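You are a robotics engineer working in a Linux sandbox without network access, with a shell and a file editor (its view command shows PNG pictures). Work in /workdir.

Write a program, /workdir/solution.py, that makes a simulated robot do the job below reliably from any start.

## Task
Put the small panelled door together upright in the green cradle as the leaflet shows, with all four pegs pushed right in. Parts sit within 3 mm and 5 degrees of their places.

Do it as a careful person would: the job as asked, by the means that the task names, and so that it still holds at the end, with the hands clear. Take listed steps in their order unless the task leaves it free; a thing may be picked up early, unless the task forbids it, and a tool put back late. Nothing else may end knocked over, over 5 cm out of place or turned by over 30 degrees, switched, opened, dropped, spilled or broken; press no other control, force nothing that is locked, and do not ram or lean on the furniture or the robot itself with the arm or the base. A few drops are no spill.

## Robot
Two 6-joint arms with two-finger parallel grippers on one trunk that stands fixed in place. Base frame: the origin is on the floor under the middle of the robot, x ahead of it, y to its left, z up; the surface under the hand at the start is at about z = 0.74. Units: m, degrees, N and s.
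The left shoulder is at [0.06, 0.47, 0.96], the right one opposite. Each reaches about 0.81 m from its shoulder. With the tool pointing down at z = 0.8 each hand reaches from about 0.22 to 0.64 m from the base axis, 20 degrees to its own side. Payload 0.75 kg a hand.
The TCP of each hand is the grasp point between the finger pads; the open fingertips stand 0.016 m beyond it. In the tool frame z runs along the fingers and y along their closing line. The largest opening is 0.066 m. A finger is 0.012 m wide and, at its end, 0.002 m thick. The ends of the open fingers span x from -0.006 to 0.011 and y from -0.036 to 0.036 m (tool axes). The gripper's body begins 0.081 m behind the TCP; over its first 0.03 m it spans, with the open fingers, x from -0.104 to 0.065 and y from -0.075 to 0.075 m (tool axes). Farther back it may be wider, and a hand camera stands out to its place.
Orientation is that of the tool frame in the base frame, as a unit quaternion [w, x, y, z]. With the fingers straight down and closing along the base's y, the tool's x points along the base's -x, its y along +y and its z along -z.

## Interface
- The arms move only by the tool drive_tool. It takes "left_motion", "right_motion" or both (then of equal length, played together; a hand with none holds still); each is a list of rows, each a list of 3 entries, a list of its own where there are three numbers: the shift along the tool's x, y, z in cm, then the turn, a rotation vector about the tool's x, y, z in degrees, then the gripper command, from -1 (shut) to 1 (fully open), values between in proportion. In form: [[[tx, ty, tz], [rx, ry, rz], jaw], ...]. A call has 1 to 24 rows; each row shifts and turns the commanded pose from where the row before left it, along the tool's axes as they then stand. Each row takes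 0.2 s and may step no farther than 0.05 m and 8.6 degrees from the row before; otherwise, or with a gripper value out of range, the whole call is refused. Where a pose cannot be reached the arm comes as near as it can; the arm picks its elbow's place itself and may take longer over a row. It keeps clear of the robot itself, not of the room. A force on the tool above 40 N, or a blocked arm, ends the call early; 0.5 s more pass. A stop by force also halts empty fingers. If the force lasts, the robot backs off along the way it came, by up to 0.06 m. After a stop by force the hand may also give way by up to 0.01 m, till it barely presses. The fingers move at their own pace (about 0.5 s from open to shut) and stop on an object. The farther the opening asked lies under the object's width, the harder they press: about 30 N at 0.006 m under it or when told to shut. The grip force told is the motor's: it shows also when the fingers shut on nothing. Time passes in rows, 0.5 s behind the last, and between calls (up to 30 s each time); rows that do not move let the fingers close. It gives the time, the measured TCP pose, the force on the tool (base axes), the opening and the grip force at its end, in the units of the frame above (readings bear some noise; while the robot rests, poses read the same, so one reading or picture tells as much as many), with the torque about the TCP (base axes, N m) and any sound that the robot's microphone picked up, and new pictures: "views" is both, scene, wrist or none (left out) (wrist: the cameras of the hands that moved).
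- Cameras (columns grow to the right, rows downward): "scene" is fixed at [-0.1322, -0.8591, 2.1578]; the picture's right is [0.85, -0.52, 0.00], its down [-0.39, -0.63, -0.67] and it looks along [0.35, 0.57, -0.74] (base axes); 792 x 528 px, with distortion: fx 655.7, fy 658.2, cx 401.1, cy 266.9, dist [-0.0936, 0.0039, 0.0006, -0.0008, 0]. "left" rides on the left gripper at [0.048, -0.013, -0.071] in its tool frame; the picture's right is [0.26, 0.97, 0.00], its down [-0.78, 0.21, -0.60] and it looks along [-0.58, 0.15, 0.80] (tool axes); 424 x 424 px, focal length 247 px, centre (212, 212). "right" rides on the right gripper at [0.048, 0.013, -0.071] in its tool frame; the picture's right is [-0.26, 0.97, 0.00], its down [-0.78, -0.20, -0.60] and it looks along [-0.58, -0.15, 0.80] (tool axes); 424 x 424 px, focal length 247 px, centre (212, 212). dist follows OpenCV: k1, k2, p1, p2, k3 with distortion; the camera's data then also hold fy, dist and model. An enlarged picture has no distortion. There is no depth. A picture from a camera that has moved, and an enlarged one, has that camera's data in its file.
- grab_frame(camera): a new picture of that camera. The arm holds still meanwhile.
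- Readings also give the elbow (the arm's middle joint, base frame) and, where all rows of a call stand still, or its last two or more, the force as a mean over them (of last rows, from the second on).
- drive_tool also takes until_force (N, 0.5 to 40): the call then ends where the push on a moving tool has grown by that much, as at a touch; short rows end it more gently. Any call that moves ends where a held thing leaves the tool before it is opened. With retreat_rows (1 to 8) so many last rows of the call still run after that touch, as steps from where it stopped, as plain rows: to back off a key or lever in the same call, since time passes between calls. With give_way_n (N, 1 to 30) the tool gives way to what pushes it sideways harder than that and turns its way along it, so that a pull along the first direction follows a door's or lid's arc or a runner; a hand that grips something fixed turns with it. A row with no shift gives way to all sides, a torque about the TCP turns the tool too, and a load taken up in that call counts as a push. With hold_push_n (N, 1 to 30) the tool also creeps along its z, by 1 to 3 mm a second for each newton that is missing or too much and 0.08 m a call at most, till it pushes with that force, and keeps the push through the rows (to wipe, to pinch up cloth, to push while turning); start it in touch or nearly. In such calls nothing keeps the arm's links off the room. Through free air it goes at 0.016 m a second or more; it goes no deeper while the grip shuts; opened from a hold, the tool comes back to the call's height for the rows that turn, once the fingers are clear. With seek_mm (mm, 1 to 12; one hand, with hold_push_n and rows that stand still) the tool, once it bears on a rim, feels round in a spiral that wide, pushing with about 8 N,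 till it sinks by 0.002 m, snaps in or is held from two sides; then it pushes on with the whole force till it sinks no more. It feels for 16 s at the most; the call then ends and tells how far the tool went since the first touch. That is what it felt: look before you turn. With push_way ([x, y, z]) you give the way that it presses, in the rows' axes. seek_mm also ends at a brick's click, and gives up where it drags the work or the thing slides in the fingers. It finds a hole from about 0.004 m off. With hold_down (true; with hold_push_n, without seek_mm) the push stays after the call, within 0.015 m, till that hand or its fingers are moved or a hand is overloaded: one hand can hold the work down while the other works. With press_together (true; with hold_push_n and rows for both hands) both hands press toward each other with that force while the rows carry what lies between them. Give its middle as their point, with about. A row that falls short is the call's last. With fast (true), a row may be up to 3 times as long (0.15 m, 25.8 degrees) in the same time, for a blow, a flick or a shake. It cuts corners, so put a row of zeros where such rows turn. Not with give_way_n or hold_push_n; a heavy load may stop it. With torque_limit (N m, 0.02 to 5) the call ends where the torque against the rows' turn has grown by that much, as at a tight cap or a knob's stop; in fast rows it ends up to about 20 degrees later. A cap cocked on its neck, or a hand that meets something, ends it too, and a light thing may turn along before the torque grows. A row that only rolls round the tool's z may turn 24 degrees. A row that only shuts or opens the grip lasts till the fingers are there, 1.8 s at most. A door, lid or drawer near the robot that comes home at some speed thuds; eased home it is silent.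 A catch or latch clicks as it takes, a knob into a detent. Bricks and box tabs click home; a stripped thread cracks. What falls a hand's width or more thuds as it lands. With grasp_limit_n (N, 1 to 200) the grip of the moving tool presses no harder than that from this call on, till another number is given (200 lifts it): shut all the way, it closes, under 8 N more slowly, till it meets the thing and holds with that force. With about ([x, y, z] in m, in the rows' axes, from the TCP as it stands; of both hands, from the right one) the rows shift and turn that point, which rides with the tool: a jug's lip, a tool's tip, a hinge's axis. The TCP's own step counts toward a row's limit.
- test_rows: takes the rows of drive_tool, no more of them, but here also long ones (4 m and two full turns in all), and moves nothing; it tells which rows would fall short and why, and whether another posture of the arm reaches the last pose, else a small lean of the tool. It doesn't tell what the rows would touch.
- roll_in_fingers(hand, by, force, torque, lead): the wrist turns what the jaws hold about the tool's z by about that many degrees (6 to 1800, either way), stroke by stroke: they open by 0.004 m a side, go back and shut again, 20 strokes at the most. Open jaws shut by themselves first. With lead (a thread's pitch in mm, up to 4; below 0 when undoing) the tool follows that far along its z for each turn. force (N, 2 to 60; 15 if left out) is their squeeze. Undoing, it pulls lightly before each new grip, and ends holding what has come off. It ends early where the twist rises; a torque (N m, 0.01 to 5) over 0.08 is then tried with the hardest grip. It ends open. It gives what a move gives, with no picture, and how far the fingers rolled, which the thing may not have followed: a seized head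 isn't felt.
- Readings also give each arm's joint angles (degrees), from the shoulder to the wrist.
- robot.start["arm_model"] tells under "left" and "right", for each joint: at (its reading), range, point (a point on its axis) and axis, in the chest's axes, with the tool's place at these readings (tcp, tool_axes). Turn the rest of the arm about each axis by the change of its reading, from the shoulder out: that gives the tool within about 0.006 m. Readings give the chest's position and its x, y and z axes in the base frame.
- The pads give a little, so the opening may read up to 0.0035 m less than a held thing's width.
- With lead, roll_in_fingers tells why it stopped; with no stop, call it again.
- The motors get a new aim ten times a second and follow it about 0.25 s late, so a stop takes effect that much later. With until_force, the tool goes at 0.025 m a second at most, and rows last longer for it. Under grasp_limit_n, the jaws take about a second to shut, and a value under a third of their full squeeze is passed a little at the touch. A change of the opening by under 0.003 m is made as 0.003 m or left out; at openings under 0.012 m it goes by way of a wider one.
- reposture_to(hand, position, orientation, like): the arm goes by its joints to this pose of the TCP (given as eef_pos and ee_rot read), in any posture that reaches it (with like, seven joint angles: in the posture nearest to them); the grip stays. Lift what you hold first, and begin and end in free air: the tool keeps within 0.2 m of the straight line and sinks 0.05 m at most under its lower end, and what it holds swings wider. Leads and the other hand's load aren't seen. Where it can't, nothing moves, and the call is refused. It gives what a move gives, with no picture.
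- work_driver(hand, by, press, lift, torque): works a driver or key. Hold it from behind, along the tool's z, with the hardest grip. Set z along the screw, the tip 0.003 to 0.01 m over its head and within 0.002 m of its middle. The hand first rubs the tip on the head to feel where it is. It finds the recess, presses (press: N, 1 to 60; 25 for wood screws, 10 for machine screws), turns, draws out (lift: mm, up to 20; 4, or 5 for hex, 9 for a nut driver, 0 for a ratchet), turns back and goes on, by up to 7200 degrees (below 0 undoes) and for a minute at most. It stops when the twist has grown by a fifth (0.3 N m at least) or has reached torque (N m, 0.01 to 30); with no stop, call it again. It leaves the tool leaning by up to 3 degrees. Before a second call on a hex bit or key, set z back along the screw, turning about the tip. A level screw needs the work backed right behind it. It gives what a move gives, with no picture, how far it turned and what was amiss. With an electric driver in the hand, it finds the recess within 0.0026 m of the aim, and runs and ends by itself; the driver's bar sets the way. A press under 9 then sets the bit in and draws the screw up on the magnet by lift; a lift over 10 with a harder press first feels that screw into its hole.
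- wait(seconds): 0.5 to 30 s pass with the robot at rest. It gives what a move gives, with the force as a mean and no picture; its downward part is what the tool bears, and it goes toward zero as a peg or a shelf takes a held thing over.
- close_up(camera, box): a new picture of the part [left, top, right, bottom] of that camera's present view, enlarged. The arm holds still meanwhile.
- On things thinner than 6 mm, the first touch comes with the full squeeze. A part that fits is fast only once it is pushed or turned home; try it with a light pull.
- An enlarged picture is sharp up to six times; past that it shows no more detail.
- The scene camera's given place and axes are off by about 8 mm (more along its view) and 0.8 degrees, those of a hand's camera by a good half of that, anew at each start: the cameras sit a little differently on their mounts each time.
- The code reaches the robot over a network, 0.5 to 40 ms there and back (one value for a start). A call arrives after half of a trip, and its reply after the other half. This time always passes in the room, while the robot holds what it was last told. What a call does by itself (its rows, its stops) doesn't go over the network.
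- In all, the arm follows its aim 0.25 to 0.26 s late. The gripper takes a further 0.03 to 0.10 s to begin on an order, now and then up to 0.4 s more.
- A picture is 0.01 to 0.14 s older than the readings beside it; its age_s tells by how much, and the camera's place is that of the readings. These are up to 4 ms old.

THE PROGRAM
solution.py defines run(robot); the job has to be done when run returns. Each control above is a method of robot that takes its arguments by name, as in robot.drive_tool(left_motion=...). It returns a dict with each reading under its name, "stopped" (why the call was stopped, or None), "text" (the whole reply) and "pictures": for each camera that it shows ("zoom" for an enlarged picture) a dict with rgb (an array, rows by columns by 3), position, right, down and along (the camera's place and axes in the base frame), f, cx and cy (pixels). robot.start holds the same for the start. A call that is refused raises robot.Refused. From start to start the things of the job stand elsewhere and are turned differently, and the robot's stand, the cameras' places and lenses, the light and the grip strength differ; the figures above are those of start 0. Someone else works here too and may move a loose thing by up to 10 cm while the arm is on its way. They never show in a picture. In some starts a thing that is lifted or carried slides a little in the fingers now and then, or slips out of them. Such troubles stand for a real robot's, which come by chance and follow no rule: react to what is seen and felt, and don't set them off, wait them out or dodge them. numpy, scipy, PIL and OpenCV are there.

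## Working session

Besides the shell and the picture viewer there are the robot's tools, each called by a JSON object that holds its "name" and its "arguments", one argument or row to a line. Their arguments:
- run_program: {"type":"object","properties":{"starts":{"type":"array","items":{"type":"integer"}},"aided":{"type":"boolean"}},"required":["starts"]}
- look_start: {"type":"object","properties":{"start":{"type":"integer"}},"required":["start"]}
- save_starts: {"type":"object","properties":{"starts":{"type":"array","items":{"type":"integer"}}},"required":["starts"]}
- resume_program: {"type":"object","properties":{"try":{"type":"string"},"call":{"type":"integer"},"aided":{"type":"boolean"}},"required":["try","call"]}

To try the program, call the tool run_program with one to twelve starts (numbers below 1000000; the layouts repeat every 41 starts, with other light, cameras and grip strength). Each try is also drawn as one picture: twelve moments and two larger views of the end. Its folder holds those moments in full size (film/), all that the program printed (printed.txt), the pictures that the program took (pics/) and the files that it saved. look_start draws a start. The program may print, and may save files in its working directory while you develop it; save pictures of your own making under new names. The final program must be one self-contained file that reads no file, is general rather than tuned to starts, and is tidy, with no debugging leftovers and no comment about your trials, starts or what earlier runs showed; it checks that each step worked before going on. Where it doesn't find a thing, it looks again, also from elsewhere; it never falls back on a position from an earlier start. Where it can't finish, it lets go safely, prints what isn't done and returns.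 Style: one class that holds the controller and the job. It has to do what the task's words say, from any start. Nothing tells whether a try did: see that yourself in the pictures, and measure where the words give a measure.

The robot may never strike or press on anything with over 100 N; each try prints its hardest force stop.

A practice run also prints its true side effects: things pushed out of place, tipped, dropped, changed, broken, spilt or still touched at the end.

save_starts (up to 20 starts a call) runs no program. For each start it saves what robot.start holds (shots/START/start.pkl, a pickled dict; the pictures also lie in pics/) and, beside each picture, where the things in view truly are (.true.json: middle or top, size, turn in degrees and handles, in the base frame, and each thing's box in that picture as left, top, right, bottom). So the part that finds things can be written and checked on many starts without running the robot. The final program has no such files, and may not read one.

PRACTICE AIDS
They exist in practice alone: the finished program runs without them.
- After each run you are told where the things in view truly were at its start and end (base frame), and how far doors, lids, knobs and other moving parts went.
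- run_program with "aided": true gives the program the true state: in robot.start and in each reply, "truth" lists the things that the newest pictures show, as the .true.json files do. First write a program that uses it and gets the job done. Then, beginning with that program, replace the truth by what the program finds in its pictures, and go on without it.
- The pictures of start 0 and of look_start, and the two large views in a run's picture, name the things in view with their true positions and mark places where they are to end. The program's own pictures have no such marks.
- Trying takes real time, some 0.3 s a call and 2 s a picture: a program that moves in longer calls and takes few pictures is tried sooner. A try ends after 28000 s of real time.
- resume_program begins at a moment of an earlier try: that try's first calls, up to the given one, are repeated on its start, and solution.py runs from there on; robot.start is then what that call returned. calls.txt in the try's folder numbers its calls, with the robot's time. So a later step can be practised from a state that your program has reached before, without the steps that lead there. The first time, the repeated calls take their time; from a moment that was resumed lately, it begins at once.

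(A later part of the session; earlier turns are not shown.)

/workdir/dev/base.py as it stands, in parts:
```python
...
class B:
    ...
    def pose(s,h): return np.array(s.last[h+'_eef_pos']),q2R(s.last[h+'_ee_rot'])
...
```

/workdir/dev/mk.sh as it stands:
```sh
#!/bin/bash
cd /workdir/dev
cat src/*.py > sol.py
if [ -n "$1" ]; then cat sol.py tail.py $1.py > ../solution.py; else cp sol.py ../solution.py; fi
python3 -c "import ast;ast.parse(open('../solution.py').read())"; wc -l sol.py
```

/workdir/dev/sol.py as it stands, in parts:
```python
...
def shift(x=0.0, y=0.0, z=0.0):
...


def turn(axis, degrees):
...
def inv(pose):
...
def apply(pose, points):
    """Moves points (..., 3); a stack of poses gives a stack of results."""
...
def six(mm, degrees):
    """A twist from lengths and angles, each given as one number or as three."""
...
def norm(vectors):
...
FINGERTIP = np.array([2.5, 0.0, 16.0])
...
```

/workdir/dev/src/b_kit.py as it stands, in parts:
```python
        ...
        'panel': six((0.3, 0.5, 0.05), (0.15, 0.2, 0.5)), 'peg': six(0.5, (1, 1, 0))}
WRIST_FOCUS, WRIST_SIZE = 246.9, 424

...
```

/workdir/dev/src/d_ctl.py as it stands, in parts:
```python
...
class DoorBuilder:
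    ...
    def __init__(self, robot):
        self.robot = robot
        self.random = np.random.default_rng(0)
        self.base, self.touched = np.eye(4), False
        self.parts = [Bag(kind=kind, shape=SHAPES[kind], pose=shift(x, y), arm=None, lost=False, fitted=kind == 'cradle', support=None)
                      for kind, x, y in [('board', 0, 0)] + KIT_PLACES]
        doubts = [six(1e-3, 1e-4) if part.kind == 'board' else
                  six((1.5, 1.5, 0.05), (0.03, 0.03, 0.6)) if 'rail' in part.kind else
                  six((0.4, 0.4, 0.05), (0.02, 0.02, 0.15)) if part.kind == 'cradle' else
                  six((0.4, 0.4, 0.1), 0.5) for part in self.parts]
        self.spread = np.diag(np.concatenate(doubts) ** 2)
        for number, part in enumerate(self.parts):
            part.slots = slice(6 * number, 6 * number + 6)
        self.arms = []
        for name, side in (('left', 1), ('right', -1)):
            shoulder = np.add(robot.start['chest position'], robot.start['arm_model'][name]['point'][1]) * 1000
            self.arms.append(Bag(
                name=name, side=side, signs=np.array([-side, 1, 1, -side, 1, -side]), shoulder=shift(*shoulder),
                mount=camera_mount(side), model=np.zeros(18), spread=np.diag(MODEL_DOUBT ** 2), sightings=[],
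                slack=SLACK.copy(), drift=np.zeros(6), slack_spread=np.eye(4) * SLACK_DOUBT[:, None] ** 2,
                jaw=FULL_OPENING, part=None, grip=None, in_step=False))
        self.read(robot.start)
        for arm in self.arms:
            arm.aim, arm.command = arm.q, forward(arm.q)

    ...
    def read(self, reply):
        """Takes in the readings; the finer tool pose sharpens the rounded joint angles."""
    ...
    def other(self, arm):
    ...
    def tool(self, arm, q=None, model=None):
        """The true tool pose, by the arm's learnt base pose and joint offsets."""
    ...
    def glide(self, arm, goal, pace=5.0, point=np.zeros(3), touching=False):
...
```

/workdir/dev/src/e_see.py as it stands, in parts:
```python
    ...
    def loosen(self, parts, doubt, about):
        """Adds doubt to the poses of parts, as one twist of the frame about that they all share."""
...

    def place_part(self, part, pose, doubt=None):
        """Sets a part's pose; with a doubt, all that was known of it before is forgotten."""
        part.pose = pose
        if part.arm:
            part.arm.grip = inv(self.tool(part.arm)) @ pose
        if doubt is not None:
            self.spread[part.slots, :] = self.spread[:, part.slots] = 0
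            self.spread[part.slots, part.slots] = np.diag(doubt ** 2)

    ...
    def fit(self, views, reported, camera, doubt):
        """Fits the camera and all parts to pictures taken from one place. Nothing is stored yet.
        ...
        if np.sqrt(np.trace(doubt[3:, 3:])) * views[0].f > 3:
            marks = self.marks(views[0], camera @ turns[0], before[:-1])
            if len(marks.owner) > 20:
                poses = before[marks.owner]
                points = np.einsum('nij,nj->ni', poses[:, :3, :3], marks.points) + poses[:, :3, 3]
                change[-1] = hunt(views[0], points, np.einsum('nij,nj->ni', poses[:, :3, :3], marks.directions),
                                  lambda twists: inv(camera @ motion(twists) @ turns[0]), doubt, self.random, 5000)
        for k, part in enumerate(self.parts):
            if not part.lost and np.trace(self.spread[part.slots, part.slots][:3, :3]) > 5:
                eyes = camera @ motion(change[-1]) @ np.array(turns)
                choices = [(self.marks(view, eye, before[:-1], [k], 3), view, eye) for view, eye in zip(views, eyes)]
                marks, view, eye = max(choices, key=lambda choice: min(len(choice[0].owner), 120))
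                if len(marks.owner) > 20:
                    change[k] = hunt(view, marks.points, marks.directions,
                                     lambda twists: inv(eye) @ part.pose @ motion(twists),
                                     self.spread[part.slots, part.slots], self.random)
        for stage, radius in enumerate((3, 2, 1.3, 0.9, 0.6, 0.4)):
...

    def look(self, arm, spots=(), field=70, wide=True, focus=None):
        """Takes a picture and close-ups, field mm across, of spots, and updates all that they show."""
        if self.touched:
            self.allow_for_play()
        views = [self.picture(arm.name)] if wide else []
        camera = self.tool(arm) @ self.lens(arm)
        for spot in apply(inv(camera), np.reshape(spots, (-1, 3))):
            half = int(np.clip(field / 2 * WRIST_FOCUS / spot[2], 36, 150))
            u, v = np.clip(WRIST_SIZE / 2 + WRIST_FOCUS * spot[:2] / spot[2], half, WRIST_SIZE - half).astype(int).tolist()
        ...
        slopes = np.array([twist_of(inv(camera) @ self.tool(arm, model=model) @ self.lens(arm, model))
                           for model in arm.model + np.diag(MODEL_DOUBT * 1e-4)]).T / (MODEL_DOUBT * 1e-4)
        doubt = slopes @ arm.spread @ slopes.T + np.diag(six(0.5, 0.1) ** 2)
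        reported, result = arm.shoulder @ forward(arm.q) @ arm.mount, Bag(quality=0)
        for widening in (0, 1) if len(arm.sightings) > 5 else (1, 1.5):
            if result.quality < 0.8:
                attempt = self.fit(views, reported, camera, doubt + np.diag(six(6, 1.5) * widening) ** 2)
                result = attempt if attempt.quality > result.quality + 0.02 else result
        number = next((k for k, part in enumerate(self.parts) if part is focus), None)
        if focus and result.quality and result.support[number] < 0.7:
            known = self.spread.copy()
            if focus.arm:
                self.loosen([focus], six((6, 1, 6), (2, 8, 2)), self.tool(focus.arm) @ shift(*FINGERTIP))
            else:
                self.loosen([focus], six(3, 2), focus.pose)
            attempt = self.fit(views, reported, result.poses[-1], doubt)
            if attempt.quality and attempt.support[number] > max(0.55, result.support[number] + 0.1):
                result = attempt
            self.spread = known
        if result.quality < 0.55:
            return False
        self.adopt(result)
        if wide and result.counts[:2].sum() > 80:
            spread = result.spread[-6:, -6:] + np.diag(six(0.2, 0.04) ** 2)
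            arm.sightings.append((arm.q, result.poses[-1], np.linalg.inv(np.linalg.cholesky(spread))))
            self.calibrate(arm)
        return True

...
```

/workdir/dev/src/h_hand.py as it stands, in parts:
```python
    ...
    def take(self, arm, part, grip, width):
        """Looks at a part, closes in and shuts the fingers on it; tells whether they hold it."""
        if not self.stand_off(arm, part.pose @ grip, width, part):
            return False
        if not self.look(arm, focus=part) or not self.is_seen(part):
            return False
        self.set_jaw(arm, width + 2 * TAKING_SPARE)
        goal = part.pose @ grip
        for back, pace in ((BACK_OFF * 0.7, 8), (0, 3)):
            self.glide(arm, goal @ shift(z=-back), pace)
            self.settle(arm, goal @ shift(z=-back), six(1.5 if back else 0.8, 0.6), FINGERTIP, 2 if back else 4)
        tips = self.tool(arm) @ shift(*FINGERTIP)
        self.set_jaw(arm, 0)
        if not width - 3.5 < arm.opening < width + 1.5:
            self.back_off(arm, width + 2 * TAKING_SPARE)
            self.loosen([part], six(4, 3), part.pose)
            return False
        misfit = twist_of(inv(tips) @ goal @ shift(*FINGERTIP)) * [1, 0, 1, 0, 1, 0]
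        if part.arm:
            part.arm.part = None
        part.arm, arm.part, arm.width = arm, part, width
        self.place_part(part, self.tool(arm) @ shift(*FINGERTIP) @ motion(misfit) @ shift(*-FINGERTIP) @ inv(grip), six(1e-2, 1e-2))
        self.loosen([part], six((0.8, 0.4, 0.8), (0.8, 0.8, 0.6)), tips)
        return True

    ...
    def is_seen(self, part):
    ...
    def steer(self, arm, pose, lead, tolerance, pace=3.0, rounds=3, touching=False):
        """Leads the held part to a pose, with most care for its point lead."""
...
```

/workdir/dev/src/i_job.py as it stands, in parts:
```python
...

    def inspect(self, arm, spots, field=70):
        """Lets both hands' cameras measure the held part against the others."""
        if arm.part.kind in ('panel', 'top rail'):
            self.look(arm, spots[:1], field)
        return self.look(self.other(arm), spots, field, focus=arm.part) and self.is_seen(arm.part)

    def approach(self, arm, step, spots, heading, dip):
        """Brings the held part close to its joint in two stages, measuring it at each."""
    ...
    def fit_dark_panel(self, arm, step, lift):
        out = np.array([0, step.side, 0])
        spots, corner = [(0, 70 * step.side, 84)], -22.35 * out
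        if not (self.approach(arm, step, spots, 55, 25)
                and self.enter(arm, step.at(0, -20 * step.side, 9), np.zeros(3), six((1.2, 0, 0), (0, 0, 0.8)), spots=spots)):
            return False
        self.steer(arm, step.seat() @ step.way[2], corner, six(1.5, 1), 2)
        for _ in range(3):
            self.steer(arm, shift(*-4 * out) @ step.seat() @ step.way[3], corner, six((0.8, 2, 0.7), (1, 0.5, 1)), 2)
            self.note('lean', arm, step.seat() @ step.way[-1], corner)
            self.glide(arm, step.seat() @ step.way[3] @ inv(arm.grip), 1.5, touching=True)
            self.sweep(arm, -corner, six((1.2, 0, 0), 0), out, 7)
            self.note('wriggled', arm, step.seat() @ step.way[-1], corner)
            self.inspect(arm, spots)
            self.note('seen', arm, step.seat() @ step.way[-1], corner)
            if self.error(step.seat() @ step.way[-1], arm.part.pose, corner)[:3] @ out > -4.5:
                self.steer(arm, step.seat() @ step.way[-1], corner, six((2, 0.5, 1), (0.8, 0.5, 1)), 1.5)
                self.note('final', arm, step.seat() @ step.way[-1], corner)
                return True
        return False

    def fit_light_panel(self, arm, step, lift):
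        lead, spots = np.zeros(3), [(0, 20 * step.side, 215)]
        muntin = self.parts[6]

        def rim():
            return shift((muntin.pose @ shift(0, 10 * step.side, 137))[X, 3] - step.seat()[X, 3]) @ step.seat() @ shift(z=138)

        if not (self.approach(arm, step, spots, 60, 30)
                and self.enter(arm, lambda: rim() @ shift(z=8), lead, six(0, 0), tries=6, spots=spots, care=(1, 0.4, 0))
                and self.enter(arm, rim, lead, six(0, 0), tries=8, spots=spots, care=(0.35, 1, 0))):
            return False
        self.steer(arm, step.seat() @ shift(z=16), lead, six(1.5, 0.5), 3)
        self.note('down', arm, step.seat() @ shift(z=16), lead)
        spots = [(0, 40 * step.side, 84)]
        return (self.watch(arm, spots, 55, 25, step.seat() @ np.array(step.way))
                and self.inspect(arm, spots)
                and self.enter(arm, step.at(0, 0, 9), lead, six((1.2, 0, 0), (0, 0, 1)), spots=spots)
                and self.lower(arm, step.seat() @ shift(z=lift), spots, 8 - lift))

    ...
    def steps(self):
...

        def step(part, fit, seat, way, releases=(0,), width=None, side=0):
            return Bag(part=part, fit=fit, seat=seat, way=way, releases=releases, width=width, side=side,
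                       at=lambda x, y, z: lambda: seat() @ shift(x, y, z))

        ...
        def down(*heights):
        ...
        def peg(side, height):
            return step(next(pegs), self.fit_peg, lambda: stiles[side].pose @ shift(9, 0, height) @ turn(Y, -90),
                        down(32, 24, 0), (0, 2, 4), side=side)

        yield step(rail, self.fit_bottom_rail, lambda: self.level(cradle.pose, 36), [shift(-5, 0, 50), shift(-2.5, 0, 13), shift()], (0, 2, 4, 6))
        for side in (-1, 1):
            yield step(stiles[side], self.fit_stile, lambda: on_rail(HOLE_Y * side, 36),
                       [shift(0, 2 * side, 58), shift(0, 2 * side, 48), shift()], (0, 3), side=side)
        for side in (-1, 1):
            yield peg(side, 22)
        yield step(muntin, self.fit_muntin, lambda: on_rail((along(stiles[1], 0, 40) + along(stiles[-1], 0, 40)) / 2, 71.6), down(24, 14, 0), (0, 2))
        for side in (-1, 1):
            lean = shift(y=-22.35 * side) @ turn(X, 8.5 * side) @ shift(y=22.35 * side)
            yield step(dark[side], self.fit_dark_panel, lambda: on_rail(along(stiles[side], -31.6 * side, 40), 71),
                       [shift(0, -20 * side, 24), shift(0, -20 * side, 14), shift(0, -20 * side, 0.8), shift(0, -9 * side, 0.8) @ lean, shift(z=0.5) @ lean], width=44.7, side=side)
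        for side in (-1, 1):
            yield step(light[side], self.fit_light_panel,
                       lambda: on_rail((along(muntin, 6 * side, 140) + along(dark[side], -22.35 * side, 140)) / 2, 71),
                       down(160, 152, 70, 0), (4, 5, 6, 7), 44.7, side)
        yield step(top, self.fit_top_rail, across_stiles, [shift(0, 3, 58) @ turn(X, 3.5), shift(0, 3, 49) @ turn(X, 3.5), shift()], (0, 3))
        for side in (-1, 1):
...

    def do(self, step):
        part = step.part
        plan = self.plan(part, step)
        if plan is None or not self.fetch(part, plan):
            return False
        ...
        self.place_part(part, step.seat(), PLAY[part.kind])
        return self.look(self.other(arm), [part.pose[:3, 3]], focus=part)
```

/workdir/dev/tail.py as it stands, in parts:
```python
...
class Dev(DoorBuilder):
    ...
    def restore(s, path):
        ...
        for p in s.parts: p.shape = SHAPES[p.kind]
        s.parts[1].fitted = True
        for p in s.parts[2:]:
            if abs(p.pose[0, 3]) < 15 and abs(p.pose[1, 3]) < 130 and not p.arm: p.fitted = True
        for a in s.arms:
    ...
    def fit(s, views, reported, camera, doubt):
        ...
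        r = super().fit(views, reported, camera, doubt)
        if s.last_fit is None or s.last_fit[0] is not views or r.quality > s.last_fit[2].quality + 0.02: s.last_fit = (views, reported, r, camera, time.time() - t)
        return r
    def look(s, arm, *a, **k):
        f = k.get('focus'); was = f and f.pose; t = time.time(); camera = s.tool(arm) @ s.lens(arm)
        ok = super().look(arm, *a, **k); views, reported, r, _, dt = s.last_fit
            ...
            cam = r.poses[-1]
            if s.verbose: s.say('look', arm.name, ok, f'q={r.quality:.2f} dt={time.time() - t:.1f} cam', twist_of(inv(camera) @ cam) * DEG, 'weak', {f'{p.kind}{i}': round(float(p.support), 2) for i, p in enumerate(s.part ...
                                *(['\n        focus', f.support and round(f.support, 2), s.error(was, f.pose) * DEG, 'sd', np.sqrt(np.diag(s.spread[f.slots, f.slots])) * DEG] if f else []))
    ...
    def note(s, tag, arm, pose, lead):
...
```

View /workdir/m.png

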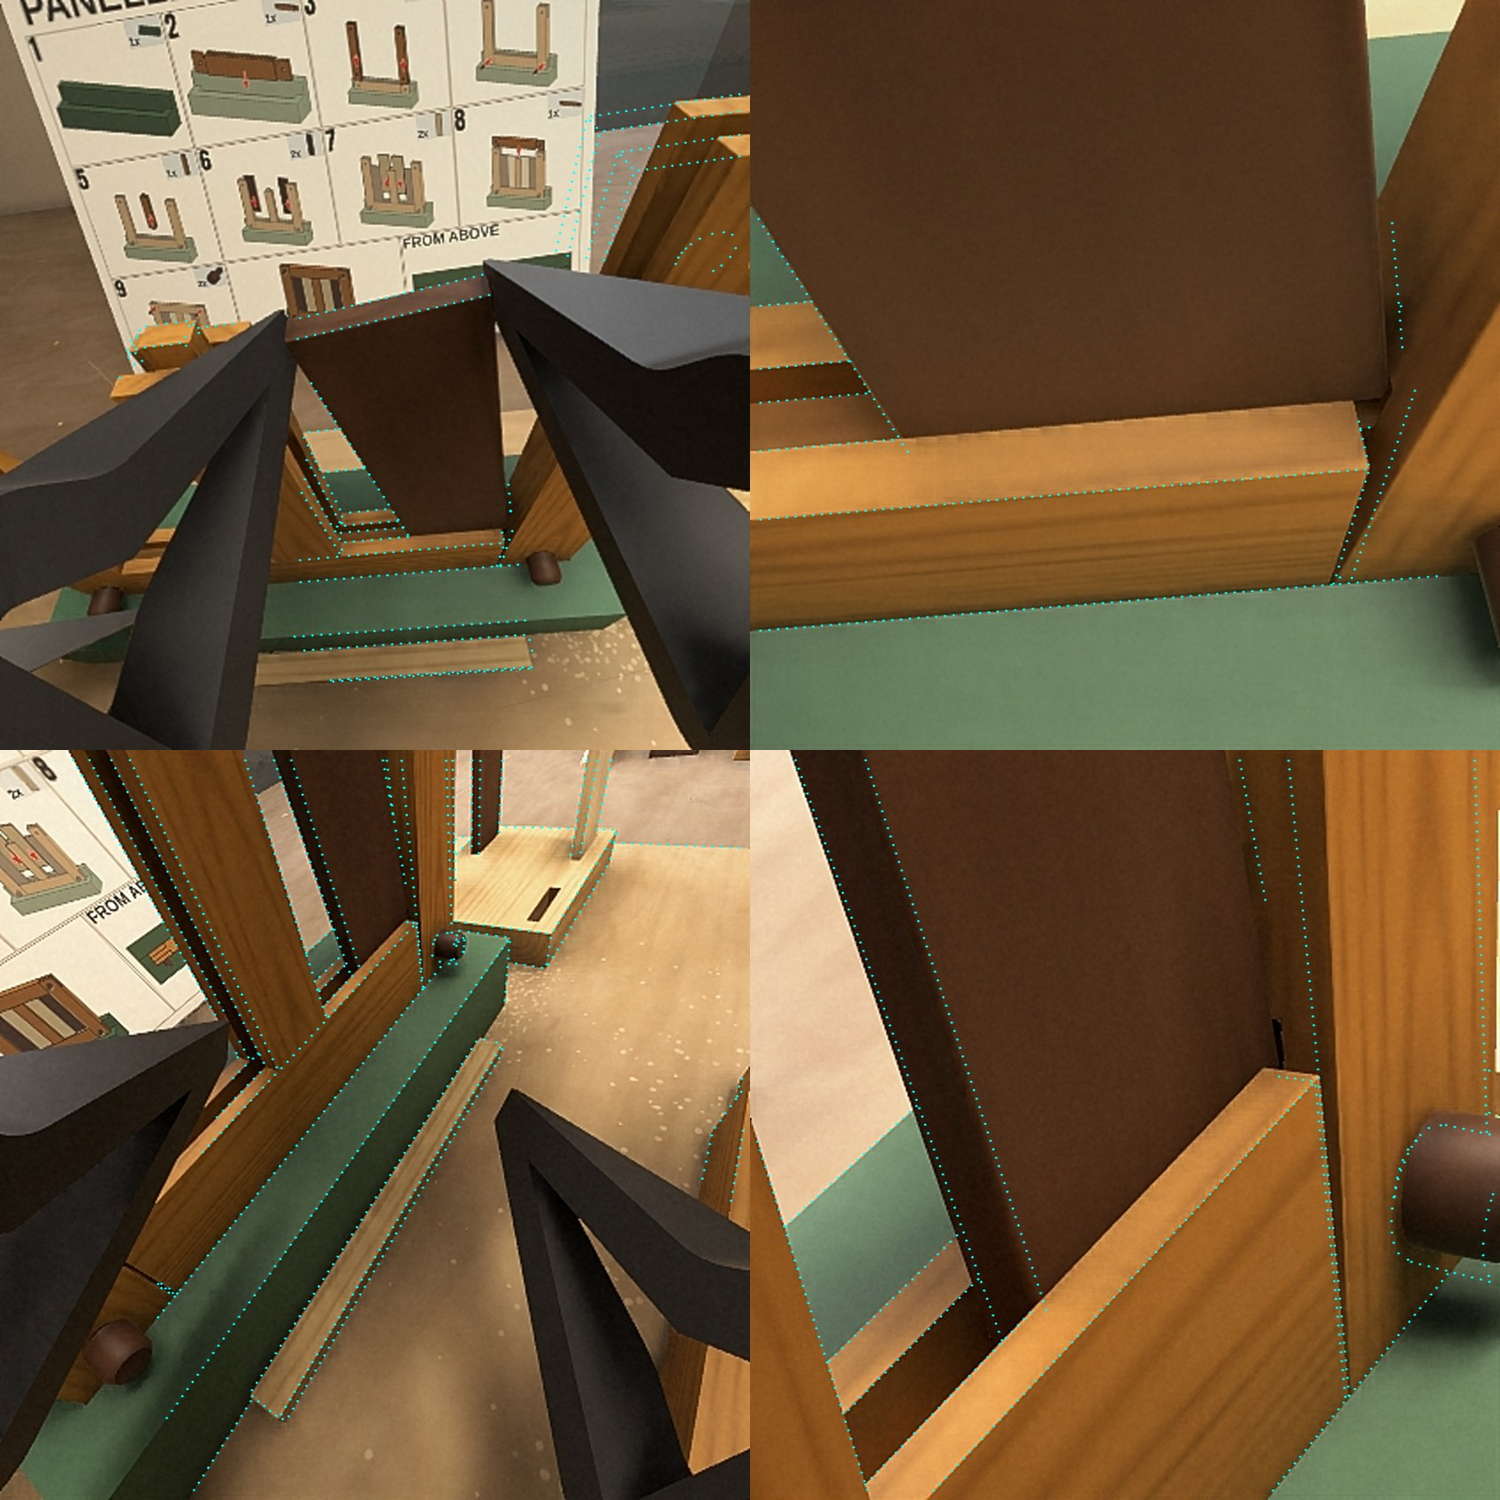

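```bash
cd /workdir/dev; python3 - <<'E'
def sub(path, a, b, n=1):
    s = open(path).read(); assert a in s, (path, a); open(path, 'w').write(s.replace(a, b, n))
sub('src/b_kit.py', "WRIST_FOCUS, WRIST_SIZE", """UPSET = {'bottom rail': six((1, 1, 3), (1, 1, 0.5)), 'top rail': six((2, 2, 4), (1.5, 1, 1)),
         'stile': six((0.5, 1, 2), (2, 1.2, 1)), 'muntin': six((0.5, 4, 1.5), (1.5, 2, 1)),
         'panel': six((0.6, 5, 2), (2, 3, 1)), 'peg': six((0.7, 0.7, 5), (3, 3, 0))}
WRIST_FOCUS, WRIST_SIZE""")
sub('src/e_see.py', "np.trace(self.spread[part.slots, part.slots][:3, :3]) > 5:", "np.diag(self.spread)[part.slots] @ np.repeat([1, norm(part.shape.hull).max() ** 2 / 3], 3) > 6:")
s = open('src/e_see.py').read()
a = s.index("        number = next((k for k"); b = s.index("        if result.quality < 0.55:")
s = s[:a] + '''        weak = [part for part in focus if result.quality and result.support[part.number] < 0.7
                and result.counts[part.number] >= 10]
        while weak:
            known = self.spread.copy()
            for part in weak:
                self.suspect(part)
            attempt, self.spread = self.fit(views, reported, result.poses[-1], doubt), known
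            better = [part for part in weak if attempt.quality > result.quality
                      and attempt.support[part.number] > max(0.55, result.support[part.number] + 0.1)]
            if len(better) == len(weak):
                result = attempt
                break
            weak = better
''' + s[b:]
s = s.replace("wide=True, focus=None)", "wide=True, focus=())")
s = s.replace('''    def place_part(self''', '''    def suspect(self, part):
        """Allows for a part's having slid in the fingers or having been pushed."""
        if part.arm:
            self.loosen([part], six((5, 1, 5), (1.5, 6, 1.5)), self.tool(part.arm) @ shift(*FINGERTIP))
        else:
            self.loosen([part], UPSET[part.kind] if part.fitted else six((3, 3, 1), 2), part.pose)

    def place_part(self''')
open('src/e_see.py', 'w').write(s)
sub('src/d_ctl.py', "            part.slots = slice(6 * number, 6 * number + 6)", "            part.number, part.slots = number, slice(6 * number, 6 * number + 6)")
sub('src/h_hand.py', "focus=part)", "focus=[part])")
sub('src/i_job.py', '''    def inspect(self, arm, spots, field=70):
        """Lets both hands' cameras measure the held part against the others."""
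        if arm.part.kind in ('panel', 'top rail'):
            self.look(arm, spots[:1], field)
        return self.look(self.other(arm), spots, field, focus=arm.part) and self.is_seen(arm.part)
''', '''    def inspect(self, arm, spots, field=70):
        """Lets both hands' cameras measure the held part against those that it is to meet."""
        focus = [arm.part, *self.mates]
        if arm.part.kind in ('panel', 'top rail'):
            self.look(arm, spots[:1], field, focus=focus)
        return self.look(self.other(arm), spots, field, focus=focus) and self.is_seen(arm.part)
''')
s = open('src/i_job.py').read()
a = s.index("        self.steer(arm, step.seat() @ step.way[2], corner"); b = s.index("    def fit_light_panel")
s = s[:a] + '''        self.steer(arm, step.seat() @ step.way[2], corner, six(1.5, 1), 2)
        stile, toe = self.mates[0], -corner
        bias = np.sign(apply(inv(step.seat()) @ stile.pose, -18 * out + (0, 0, 40))[X])
        for aside in (bias, -bias, 0, bias, -bias):
            entry = step.seat() @ shift(1.5 * aside) @ step.way[3]
            self.steer(arm, shift(*-7 * out) @ entry, toe, six((1.2, 1.5, 1.2), 1), 2, 2)
            self.note(f'lean {aside}', arm, entry, toe)
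            self.glide(arm, entry @ inv(arm.grip), 1, apply(arm.grip, toe), True)
            self.note('slid', arm, entry, toe)
            self.inspect(arm, spots)
            self.note(f'seen {apply(inv(stile.pose) @ arm.part.pose, toe)}', arm, entry, toe)
            if apply(inv(stile.pose) @ arm.part.pose, toe) @ out > -16.5:
                self.steer(arm, step.seat() @ step.way[-1], corner, six((2, 0.5, 1), (0.6, 0.5, 1)), 1.5)
                self.note('final', arm, step.seat() @ step.way[-1], corner)
                return True
        return False

''' + s[b:]
s = s.replace('''            lean = shift(y=-22.35 * side) @ turn(X, 8.5 * side) @ shift(y=22.35 * side)
''', '''            leans = shift(y=-22.35 * side) @ turn(X, np.array([5.5, 8.3]) * side) @ shift(y=22.35 * side)
''')
s = s.replace("shift(0, -9 * side, 0.8) @ lean, shift(z=0.5) @ lean], width=44.7, side=side)", "shift(0, -4 * side, 0.8) @ leans[0], shift(z=0.5) @ leans[1]], width=44.7, side=side, mates=[stiles[side]])")
s = s.replace("width=None, side=0):", "width=None, side=0, mates=()):").replace("width=width, side=side,", "width=width, side=side, mates=mates,")
s = s.replace("down(32, 24, 0), (0, 2, 4), side=side)", "down(32, 24, 0), (0, 2, 4), side=side, mates=[stiles[side]])")
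s = s.replace("(4, 5, 6, 7), 44.7, side)", "(4, 5, 6, 7), 44.7, side, [muntin, dark[side]])")
s = s.replace("turn(X, 3.5), shift()], (0, 3))", "turn(X, 3.5), shift()], (0, 3), mates=list(stiles.values()))")
s = s.replace("        part = step.part\n        plan", "        part, self.mates = step.part, step.mates\n        plan")
s = s.replace("        return self.look(self.other(arm), [part.pose[:3, 3]], focus=part)", "        return all([self.look(hand, [part.pose[:3, 3]], focus=[part, *step.mates]) for hand in (arm, self.other(arm))])")
open('src/i_job.py', 'w').write(s)
sub('tail.py', "f = k.get('focus'); was", "f = (k.get('focus') or [None])[0]; was")
sub('tail.py', "        s.parts[1].fitted = True\n", "        s.parts[1].fitted = True\n        for k, p in enumerate(s.parts): p.number = k\n")
sub('tail.py', """        if s.last_fit is None or s.last_fit[0] is not views or r.quality > s.last_fit[2].quality + 0.02: s.last_fit = (views, reported, r, camera, time.time() - t)
        return r""", """        if s.last_fit is None or s.last_fit[0] is not views: s.last_fit = [views, reported, r, camera, 0]
        s.last_fit[4] += 1
        return r
    def adopt(s, r):
        s.last_fit[2] = r; super().adopt(r)""")
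sub('tail.py', "f'q={r.quality:.2f} dt=", "f'q={r.quality:.2f} n={dt} dt=")
E
./go.sh x5 017_start0/ck_5.pk 6 10
```

```text
1459 sol.py
```

{"name": "resume_program", "arguments": {
  "try": "017_start0",
  "call": 289,
  "aided": true
}}

```text
start 0: the program ran to its end; ended at 863 s after 72 calls; force stops 0; side effects: pd panel0 is still touched; picture: runs/020_start0/film.png
truly, at the start (base frame, m): wide bottom rail middle [0.42, 0.02, 0.781], turned -90.0 degrees; narrow top rail middle [0.355, 0.02, 0.777], turned -90.0 degrees; oak stile middle [0.56, 0.37, 0.864], turned -90.0 degrees; oak stile middle [0.56, 0.295, 0.864], turned -90.0 degrees; oak muntin middle [0.56, 0.225, 0.832], turned -90.0 degrees; walnut panel middle [0.49, -0.205, 0.833], turned -90.0 degrees; maple panel middle [0.49, -0.295, 0.833], turned -90.0 degrees; maple panel middle [0.57, -0.205, 0.833], turned -90.0 degrees; walnut panel middle [0.57, -0.295, 0.833], turned -90.0 degrees; walnut peg middle [0.43, 0.355, 0.775], turned -90.0 degrees; walnut peg middle [0.43, 0.305, 0.775], turned -90.0 degrees; walnut peg middle [0.43, 0.255, 0.775], turned -90.0 degrees; walnut peg middle [0.43, 0.205, 0.775], turned -90.0 degrees; door cradle middle [0.52, 0.02, 0.797], turned -90.0 degrees; panelled door kit board middle [0.47, 0.02, 0.767], turned -90.0 degrees
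truly, at the end (base frame, m): wide bottom rail middle [0.52, 0.019, 0.818], turned -90.0 degrees; narrow top rail middle [0.355, 0.02, 0.777], turned -90.0 degrees; oak stile middle [0.52, -0.096, 0.902], turned -90.0 degrees; oak stile middle [0.521, 0.127, 0.9], turned -90.0 degrees; oak muntin middle [0.52, 0.019, 0.905], turned -91.0 degrees; walnut panel middle [0.518, -0.045, 0.908], turned -91.0 degrees; maple panel middle [0.49, -0.295, 0.833], turned -90.0 degrees; maple panel middle [0.57, -0.205, 0.833], turned -90.0 degrees; walnut panel middle [0.57, -0.295, 0.833], turned -90.0 degrees; walnut peg middle [0.513, 0.127, 0.817], turned -109.0 degrees; walnut peg middle [0.512, -0.089, 0.819], turned 90.0 degrees; door cradle middle [0.521, 0.02, 0.797], turned -90.0 degrees; panelled door kit board middle [0.47, 0.02, 0.767], turned -90.0 degrees; panelled door leaflet middle [0.817, 0.009, 0.873], turned -88.0 degrees
ft True q=0.95 n=2 dt=6.3 cam [-0.25  0.44 -0.32  0.04  0.07 -0.03] weak {} 
        focus 1.0 [ 1.85  0.67  0.74  0.3  -0.42  0.42] sd [1.55 2.02 1.73 0.83 0.72 0.62]
[340 t=830 r=100]     seen [-0.64 18.07 41.72] [ 1.32  3.45  3.77  0.82 -0.68  0.77] F [ 4.1  7.  -1.4] w 44.0
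[342 t=839 r=107]     lean 0 [-0.23  7.27  1.09  0.23 -0.42  0.45] F [ 0.1  0.6 -0.8] w 44.0
[343 t=842 r=110]     slid [-1.29  2.9   2.05  0.62 -0.2   0.14] F [ 1.4  5.  -3.3] w 44.0
[345 t=842 r=114] look right True q=0.83 n=2 dt=3.2 cam [-2.11 -0.8   1.83 -0.19  0.43 -0.29] weak {} 
        focus 0.73 [ 0.   -0.15 -0.18 -0.32 -0.3  -0.12] sd [0.24 0.32 0.3  0.2  0.16 0.25]
[347 t=842 r=120] look left True q=0.92 n=2 dt=5.9 cam [-0.7   0.68 -0.26  0.03  0.11 -0.03] weak {} 
        focus 0.99 [ 1.42  1.1  -0.16  0.52 -0.17  0.23] sd [1.69 2.16 5.01 0.93 0.84 0.68]
[347 t=842 r=120]     seen [-0.93 18.2  39.22] [ 0.16  3.84  1.63  0.81 -0.67  0.25] F [ 1.4  5.  -3.3] w 44.0
[348 t=849 r=125]     lean 1.0 [ 0.48  8.1   0.18  0.38 -0.5   0.17] F [ 0.  -1.4 -0.7] w 44.0
[349 t=852 r=129]     slid [-0.4   4.84  2.83  0.47 -0.54  0.4 ] F [ 4.1  8.4 -1.9] w 44.0
[351 t=852 r=130] look right True q=0.89 n=1 dt=1.8 cam [-0.13 -0.18  0.48 -0.03  0.02 -0.04] weak {} 
        focus 0.93 [-0.26 -0.16 -1.41 -0.    0.1  -0.05] sd [0.2  0.28 0.46 0.15 0.16 0.29]
[353 t=852 r=133] look left True q=0.90 n=1 dt=2.4 cam [-0.63  0.48 -0.43  0.08  0.04 -0.02] weak {} 
        focus 0.87 [-0.27 -0.2   0.65 -0.05 -0.09  0.12] sd [0.16 0.23 0.2  0.14 0.11 0.21]
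[353 t=852 r=133]     seen [-0.16 18.16 39.56] [-0.91  4.47  2.08  0.43 -0.53  0.47] F [ 4.1  8.4 -1.9] w 44.0
[354 t=855 r=136]     lean -1.0 [ 0.22  6.22  0.51  0.35 -0.32  0.3 ] F [-0.3 -0.6  0.4] w 44.0
[355 t=858 r=139]     slid [-1.44  4.47  1.16  0.42 -0.12  0.47] F [ 3.8  9.3 -2. ] w 44.0
[357 t=858 r=140] look right True q=0.88 n=1 dt=1.2 cam [ 0.21 -0.34 -0.23 -0.04 -0.01  0.03] weak {} 
        focus 0.72 [ 0.08  0.05 -0.04 -0.04 -0.08  0.01] sd [0.17 0.22 0.21 0.12 0.1  0.21]
[359 t=858 r=143] look left True q=0.93 n=2 dt=3.2 cam [-0.48  0.21 -0.38  0.06  0.05 -0.03] weak {} 
        focus 0.98 [ 1.83  1.05 -0.12  0.41 -0.62  0.12] sd [1.69 2.2  5.   0.93 0.82 0.67]
[359 t=858 r=144]     seen [-1.5  18.79 38.4 ] [ 0.49  5.56  0.85  0.79 -0.82  0.61] F [ 3.8  9.3 -2. ] w 44.0
[359 t=858 r=144] STEP 6 False panel true [ -2. -64. 149.] yaw -91.0 tilt 91 est-true [ 0.16 -0.04 -1.2 ] rot [-4.71 -0.84  0.38]
[360 t=862 r=147] CHECKPOINT fail
```

```bash
cd /workdir; cat runs/020_start0/printed.txt | cut -c1-220 | head -150
```

```text
[289 t=727 r=1] plan panel cost 6.3 lift 0.0 dt=0.9 [('right', np.float64(44.7), array([  3.,   0., 143.]), array([ 0.97,  0.  , -0.26]))] None
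[295 t=747 r=11] look right True q=0.85 n=1 dt=0.9 cam [ 0.61 -0.07 -0.45  0.1   0.02 -0.08] weak {} 
        focus 0.98 [-0.02  0.02 -0.02 -0.03  0.02 -0.04] sd [0.2  0.2  0.07 0.1  0.1  0.22]
[301 t=760 r=19] take right panel True support 0.984375 opening 44.0 [ 0.1   0.    0.43  0.    0.02 -0.  ]
[315 t=798 r=47] look right True q=0.96 n=1 dt=2.0 cam [ 0.06 -0.1  -0.14  0.01 -0.06 -0.03] weak {} 
        focus 0.99 [ 0.22 -0.59 -0.22 -0.67 -0.02 -0.11] sd [0.26 0.42 0.43 0.15 0.15 0.43]
[317 t=798 r=50] look left True q=0.90 n=2 dt=3.4 cam [-0.33  0.31 -0.56  0.09  0.02  0.01] weak {} 
        focus 0.98 [ 0.04 -0.15  0.79  0.04 -0.18  0.13] sd [0.19 0.28 0.18 0.13 0.11 0.29]
[320 t=803 r=55] look right True q=0.95 n=1 dt=1.3 cam [ 0.21 -0.14 -0.12 -0.06 -0.04  0.  ] weak {} 
        focus 0.94 [-0.04 -0.17 -0.14 -0.06 -0.07 -0.14] sd [0.17 0.25 0.19 0.1  0.1  0.27]
[322 t=803 r=57] look left True q=0.92 n=1 dt=1.9 cam [-0.29  0.19 -0.54  0.05  0.02  0.  ] weak {} 
        focus 1.0 [ 0.02 -0.11 -0.16  0.01  0.04  0.21] sd [0.15 0.21 0.14 0.1  0.09 0.2 ]
[324 t=808 r=60]     hover [ 0.5   0.08  2.84  0.16 -0.3  -0.02] F [ 0.6  0.  -1.5] w 44.0
[325 t=810 r=62]     press [ 0.69  0.52 -1.46  0.11 -0.26  0.04] F [0.3 0.2 1. ] w 44.0
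[326 t=812 r=64]     press [ 0.26  0.65 -4.58  0.02 -0.09  0.04] F [-1.5 -1.6  0.8] w 44.0
[328 t=818 r=71]     lean 1.0 [-1.14  7.48 -0.08 -0.03  0.14  0.01] F [-0.9 -1.4 -1.5] w 44.0
[329 t=821 r=75]     slid [-0.91  3.19  2.53  0.03 -0.11  0.52] F [ 3.6  7.3 -1.8] w 44.0
[331 t=821 r=77] look right True q=0.91 n=2 dt=2.5 cam [ 0.03  0.05 -0.05  0.03 -0.03 -0.05] weak {} 
        focus 0.97 [ 0.    0.03 -0.11 -0.    0.   -0.05] sd [0.19 0.27 0.23 0.1  0.09 0.2 ]
[333 t=821 r=81] look left True q=0.92 n=1 dt=3.4 cam [-0.1   0.29 -0.34  0.04  0.05 -0.02] weak {'panel9': 0.0} 
        focus 1.0 [ 0.03 -0.01 -0.03  0.02  0.03  0.12] sd [0.14 0.21 0.17 0.09 0.08 0.16]
[333 t=821 r=81]     seen [-0.14 17.98 41.27] [-0.85  3.22  2.38  0.04 -0.07  0.6 ] F [ 3.6  7.3 -1.8] w 44.0
[335 t=827 r=86]     lean -1.0 [ 0.66  8.12  1.37  0.1  -0.3   0.42] F [-1.5 -2.1 -0.4] w 44.0
[336 t=830 r=90]     slid [-0.78  2.91  3.13  0.55 -0.24  0.36] F [ 4.1  7.  -1.4] w 44.0
[338 t=830 r=94] look right True q=0.87 n=3 dt=3.8 cam [ 0.05 -0.   -0.08 -0.01  0.03 -0.03] weak {} 
        focus 0.72 [ 0.11 -0.12  0.01 -0.03 -0.02 -0.01] sd [0.2  0.23 0.2  0.09 0.09 0.16]
[340 t=830 r=100] look left True q=0.95 n=2 dt=6.3 cam [-0.25  0.44 -0.32  0.04  0.07 -0.03] weak {} 
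        focus 1.0 [ 1.85  0.67  0.74  0.3  -0.42  0.42] sd [1.55 2.02 1.73 0.83 0.72 0.62]
[340 t=830 r=100]     seen [-0.64 18.07 41.72] [ 1.32  3.45  3.77  0.82 -0.68  0.77] F [ 4.1  7.  -1.4] w 44.0
[342 t=839 r=107]     lean 0 [-0.23  7.27  1.09  0.23 -0.42  0.45] F [ 0.1  0.6 -0.8] w 44.0
[343 t=842 r=110]     slid [-1.29  2.9   2.05  0.62 -0.2   0.14] F [ 1.4  5.  -3.3] w 44.0
[345 t=842 r=114] look right True q=0.83 n=2 dt=3.2 cam [-2.11 -0.8   1.83 -0.19  0.43 -0.29] weak {} 
        focus 0.73 [ 0.   -0.15 -0.18 -0.32 -0.3  -0.12] sd [0.24 0.32 0.3  0.2  0.16 0.25]
[347 t=842 r=120] look left True q=0.92 n=2 dt=5.9 cam [-0.7   0.68 -0.26  0.03  0.11 -0.03] weak {} 
        focus 0.99 [ 1.42  1.1  -0.16  0.52 -0.17  0.23] sd [1.69 2.16 5.01 0.93 0.84 0.68]
[347 t=842 r=120]     seen [-0.93 18.2  39.22] [ 0.16  3.84  1.63  0.81 -0.67  0.25] F [ 1.4  5.  -3.3] w 44.0
[348 t=849 r=125]     lean 1.0 [ 0.48  8.1   0.18  0.38 -0.5   0.17] F [ 0.  -1.4 -0.7] w 44.0
[349 t=852 r=129]     slid [-0.4   4.84  2.83  0.47 -0.54  0.4 ] F [ 4.1  8.4 -1.9] w 44.0
[351 t=852 r=130] look right True q=0.89 n=1 dt=1.8 cam [-0.13 -0.18  0.48 -0.03  0.02 -0.04] weak {} 
        focus 0.93 [-0.26 -0.16 -1.41 -0.    0.1  -0.05] sd [0.2  0.28 0.46 0.15 0.16 0.29]
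[353 t=852 r=133] look left True q=0.90 n=1 dt=2.4 cam [-0.63  0.48 -0.43  0.08  0.04 -0.02] weak {} 
        focus 0.87 [-0.27 -0.2   0.65 -0.05 -0.09  0.12] sd [0.16 0.23 0.2  0.14 0.11 0.21]
[353 t=852 r=133]     seen [-0.16 18.16 39.56] [-0.91  4.47  2.08  0.43 -0.53  0.47] F [ 4.1  8.4 -1.9] w 44.0
[354 t=855 r=136]     lean -1.0 [ 0.22  6.22  0.51  0.35 -0.32  0.3 ] F [-0.3 -0.6  0.4] w 44.0
[355 t=858 r=139]     slid [-1.44  4.47  1.16  0.42 -0.12  0.47] F [ 3.8  9.3 -2. ] w 44.0
[357 t=858 r=140] look right True q=0.88 n=1 dt=1.2 cam [ 0.21 -0.34 -0.23 -0.04 -0.01  0.03] weak {} 
        focus 0.72 [ 0.08  0.05 -0.04 -0.04 -0.08  0.01] sd [0.17 0.22 0.21 0.12 0.1  0.21]
[359 t=858 r=143] look left True q=0.93 n=2 dt=3.2 cam [-0.48  0.21 -0.38  0.06  0.05 -0.03] weak {} 
        focus 0.98 [ 1.83  1.05 -0.12  0.41 -0.62  0.12] sd [1.69 2.2  5.   0.93 0.82 0.67]
[359 t=858 r=144]     seen [-1.5  18.79 38.4 ] [ 0.49  5.56  0.85  0.79 -0.82  0.61] F [ 3.8  9.3 -2. ] w 44.0
[359 t=858 r=144] STEP 6 False panel true [ -2. -64. 149.] yaw -91.0 tilt 91 est-true [ 0.16 -0.04 -1.2 ] rot [-4.71 -0.84  0.38]
[360 t=862 r=147] CHECKPOINT fail
```

```bash
cd /workdir; ls; ls dev dev/src runs | head -100; cat dev/go.sh; cat dev/x5.py
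```

```text
dev
lay.py
m.png
pics
runs
shots
solution.py
start0
dev:
ba.pk
ba.py
base.py
cal.pk
cal1.py
cal1.txt
cal2.py
cal3.py
e1.py
e2.py
e3.py
e4.py
e5.py
e6.py
fb.py
go.sh
he.pk
kin.py
lib0.py
look.py
mk.sh
model0.py
mont.py
params.pk
sol.py
src
stack.py
t1.py
t2.py
t3.py
t_board.py
t_fit.py
t_fit2.py
t_peg.py
t_plan.py
t_route.py
t_slack.py
t_slack2.py
t_slack3.py
tail.py
vis0.py
x1.py
x2.py
x3.py
x4.py
x5.py
x6.py

dev/src:
a_geo.py
b_kit.py
c_vis.py
d_ctl.py
e_see.py
f_start.py
g_plan.py
h_hand.py
i_job.py

runs:
002_start0
003_start0
004_start0
005_start0
006_start0
007_start0
008_start2
008_start5
009_start0
010_start0
011_start0
012_start0
013_start0
014_start0
015_start0
016_start0
017_start0
018_start0
019_start0
020_start0
#!/bin/bash
# go.sh xN checkpoint first last
cd /workdir/dev; ./mk.sh $1
echo "CK, FIRST, LAST = '/workdir/runs/$2', $3, $4" >> ../solution.py

def run(robot):
    d = Dev(robot); d.restore(CK)
    for k, step in enumerate(d.steps()):
        if k < FIRST: continue
        if k > LAST: break
        ok = d.do(step); d.say('STEP', k, ok, d.truth(step.part))
        d.checkpoint(f'{k}' if ok else 'fail')
        if not ok: break
    d.keep_time()
```

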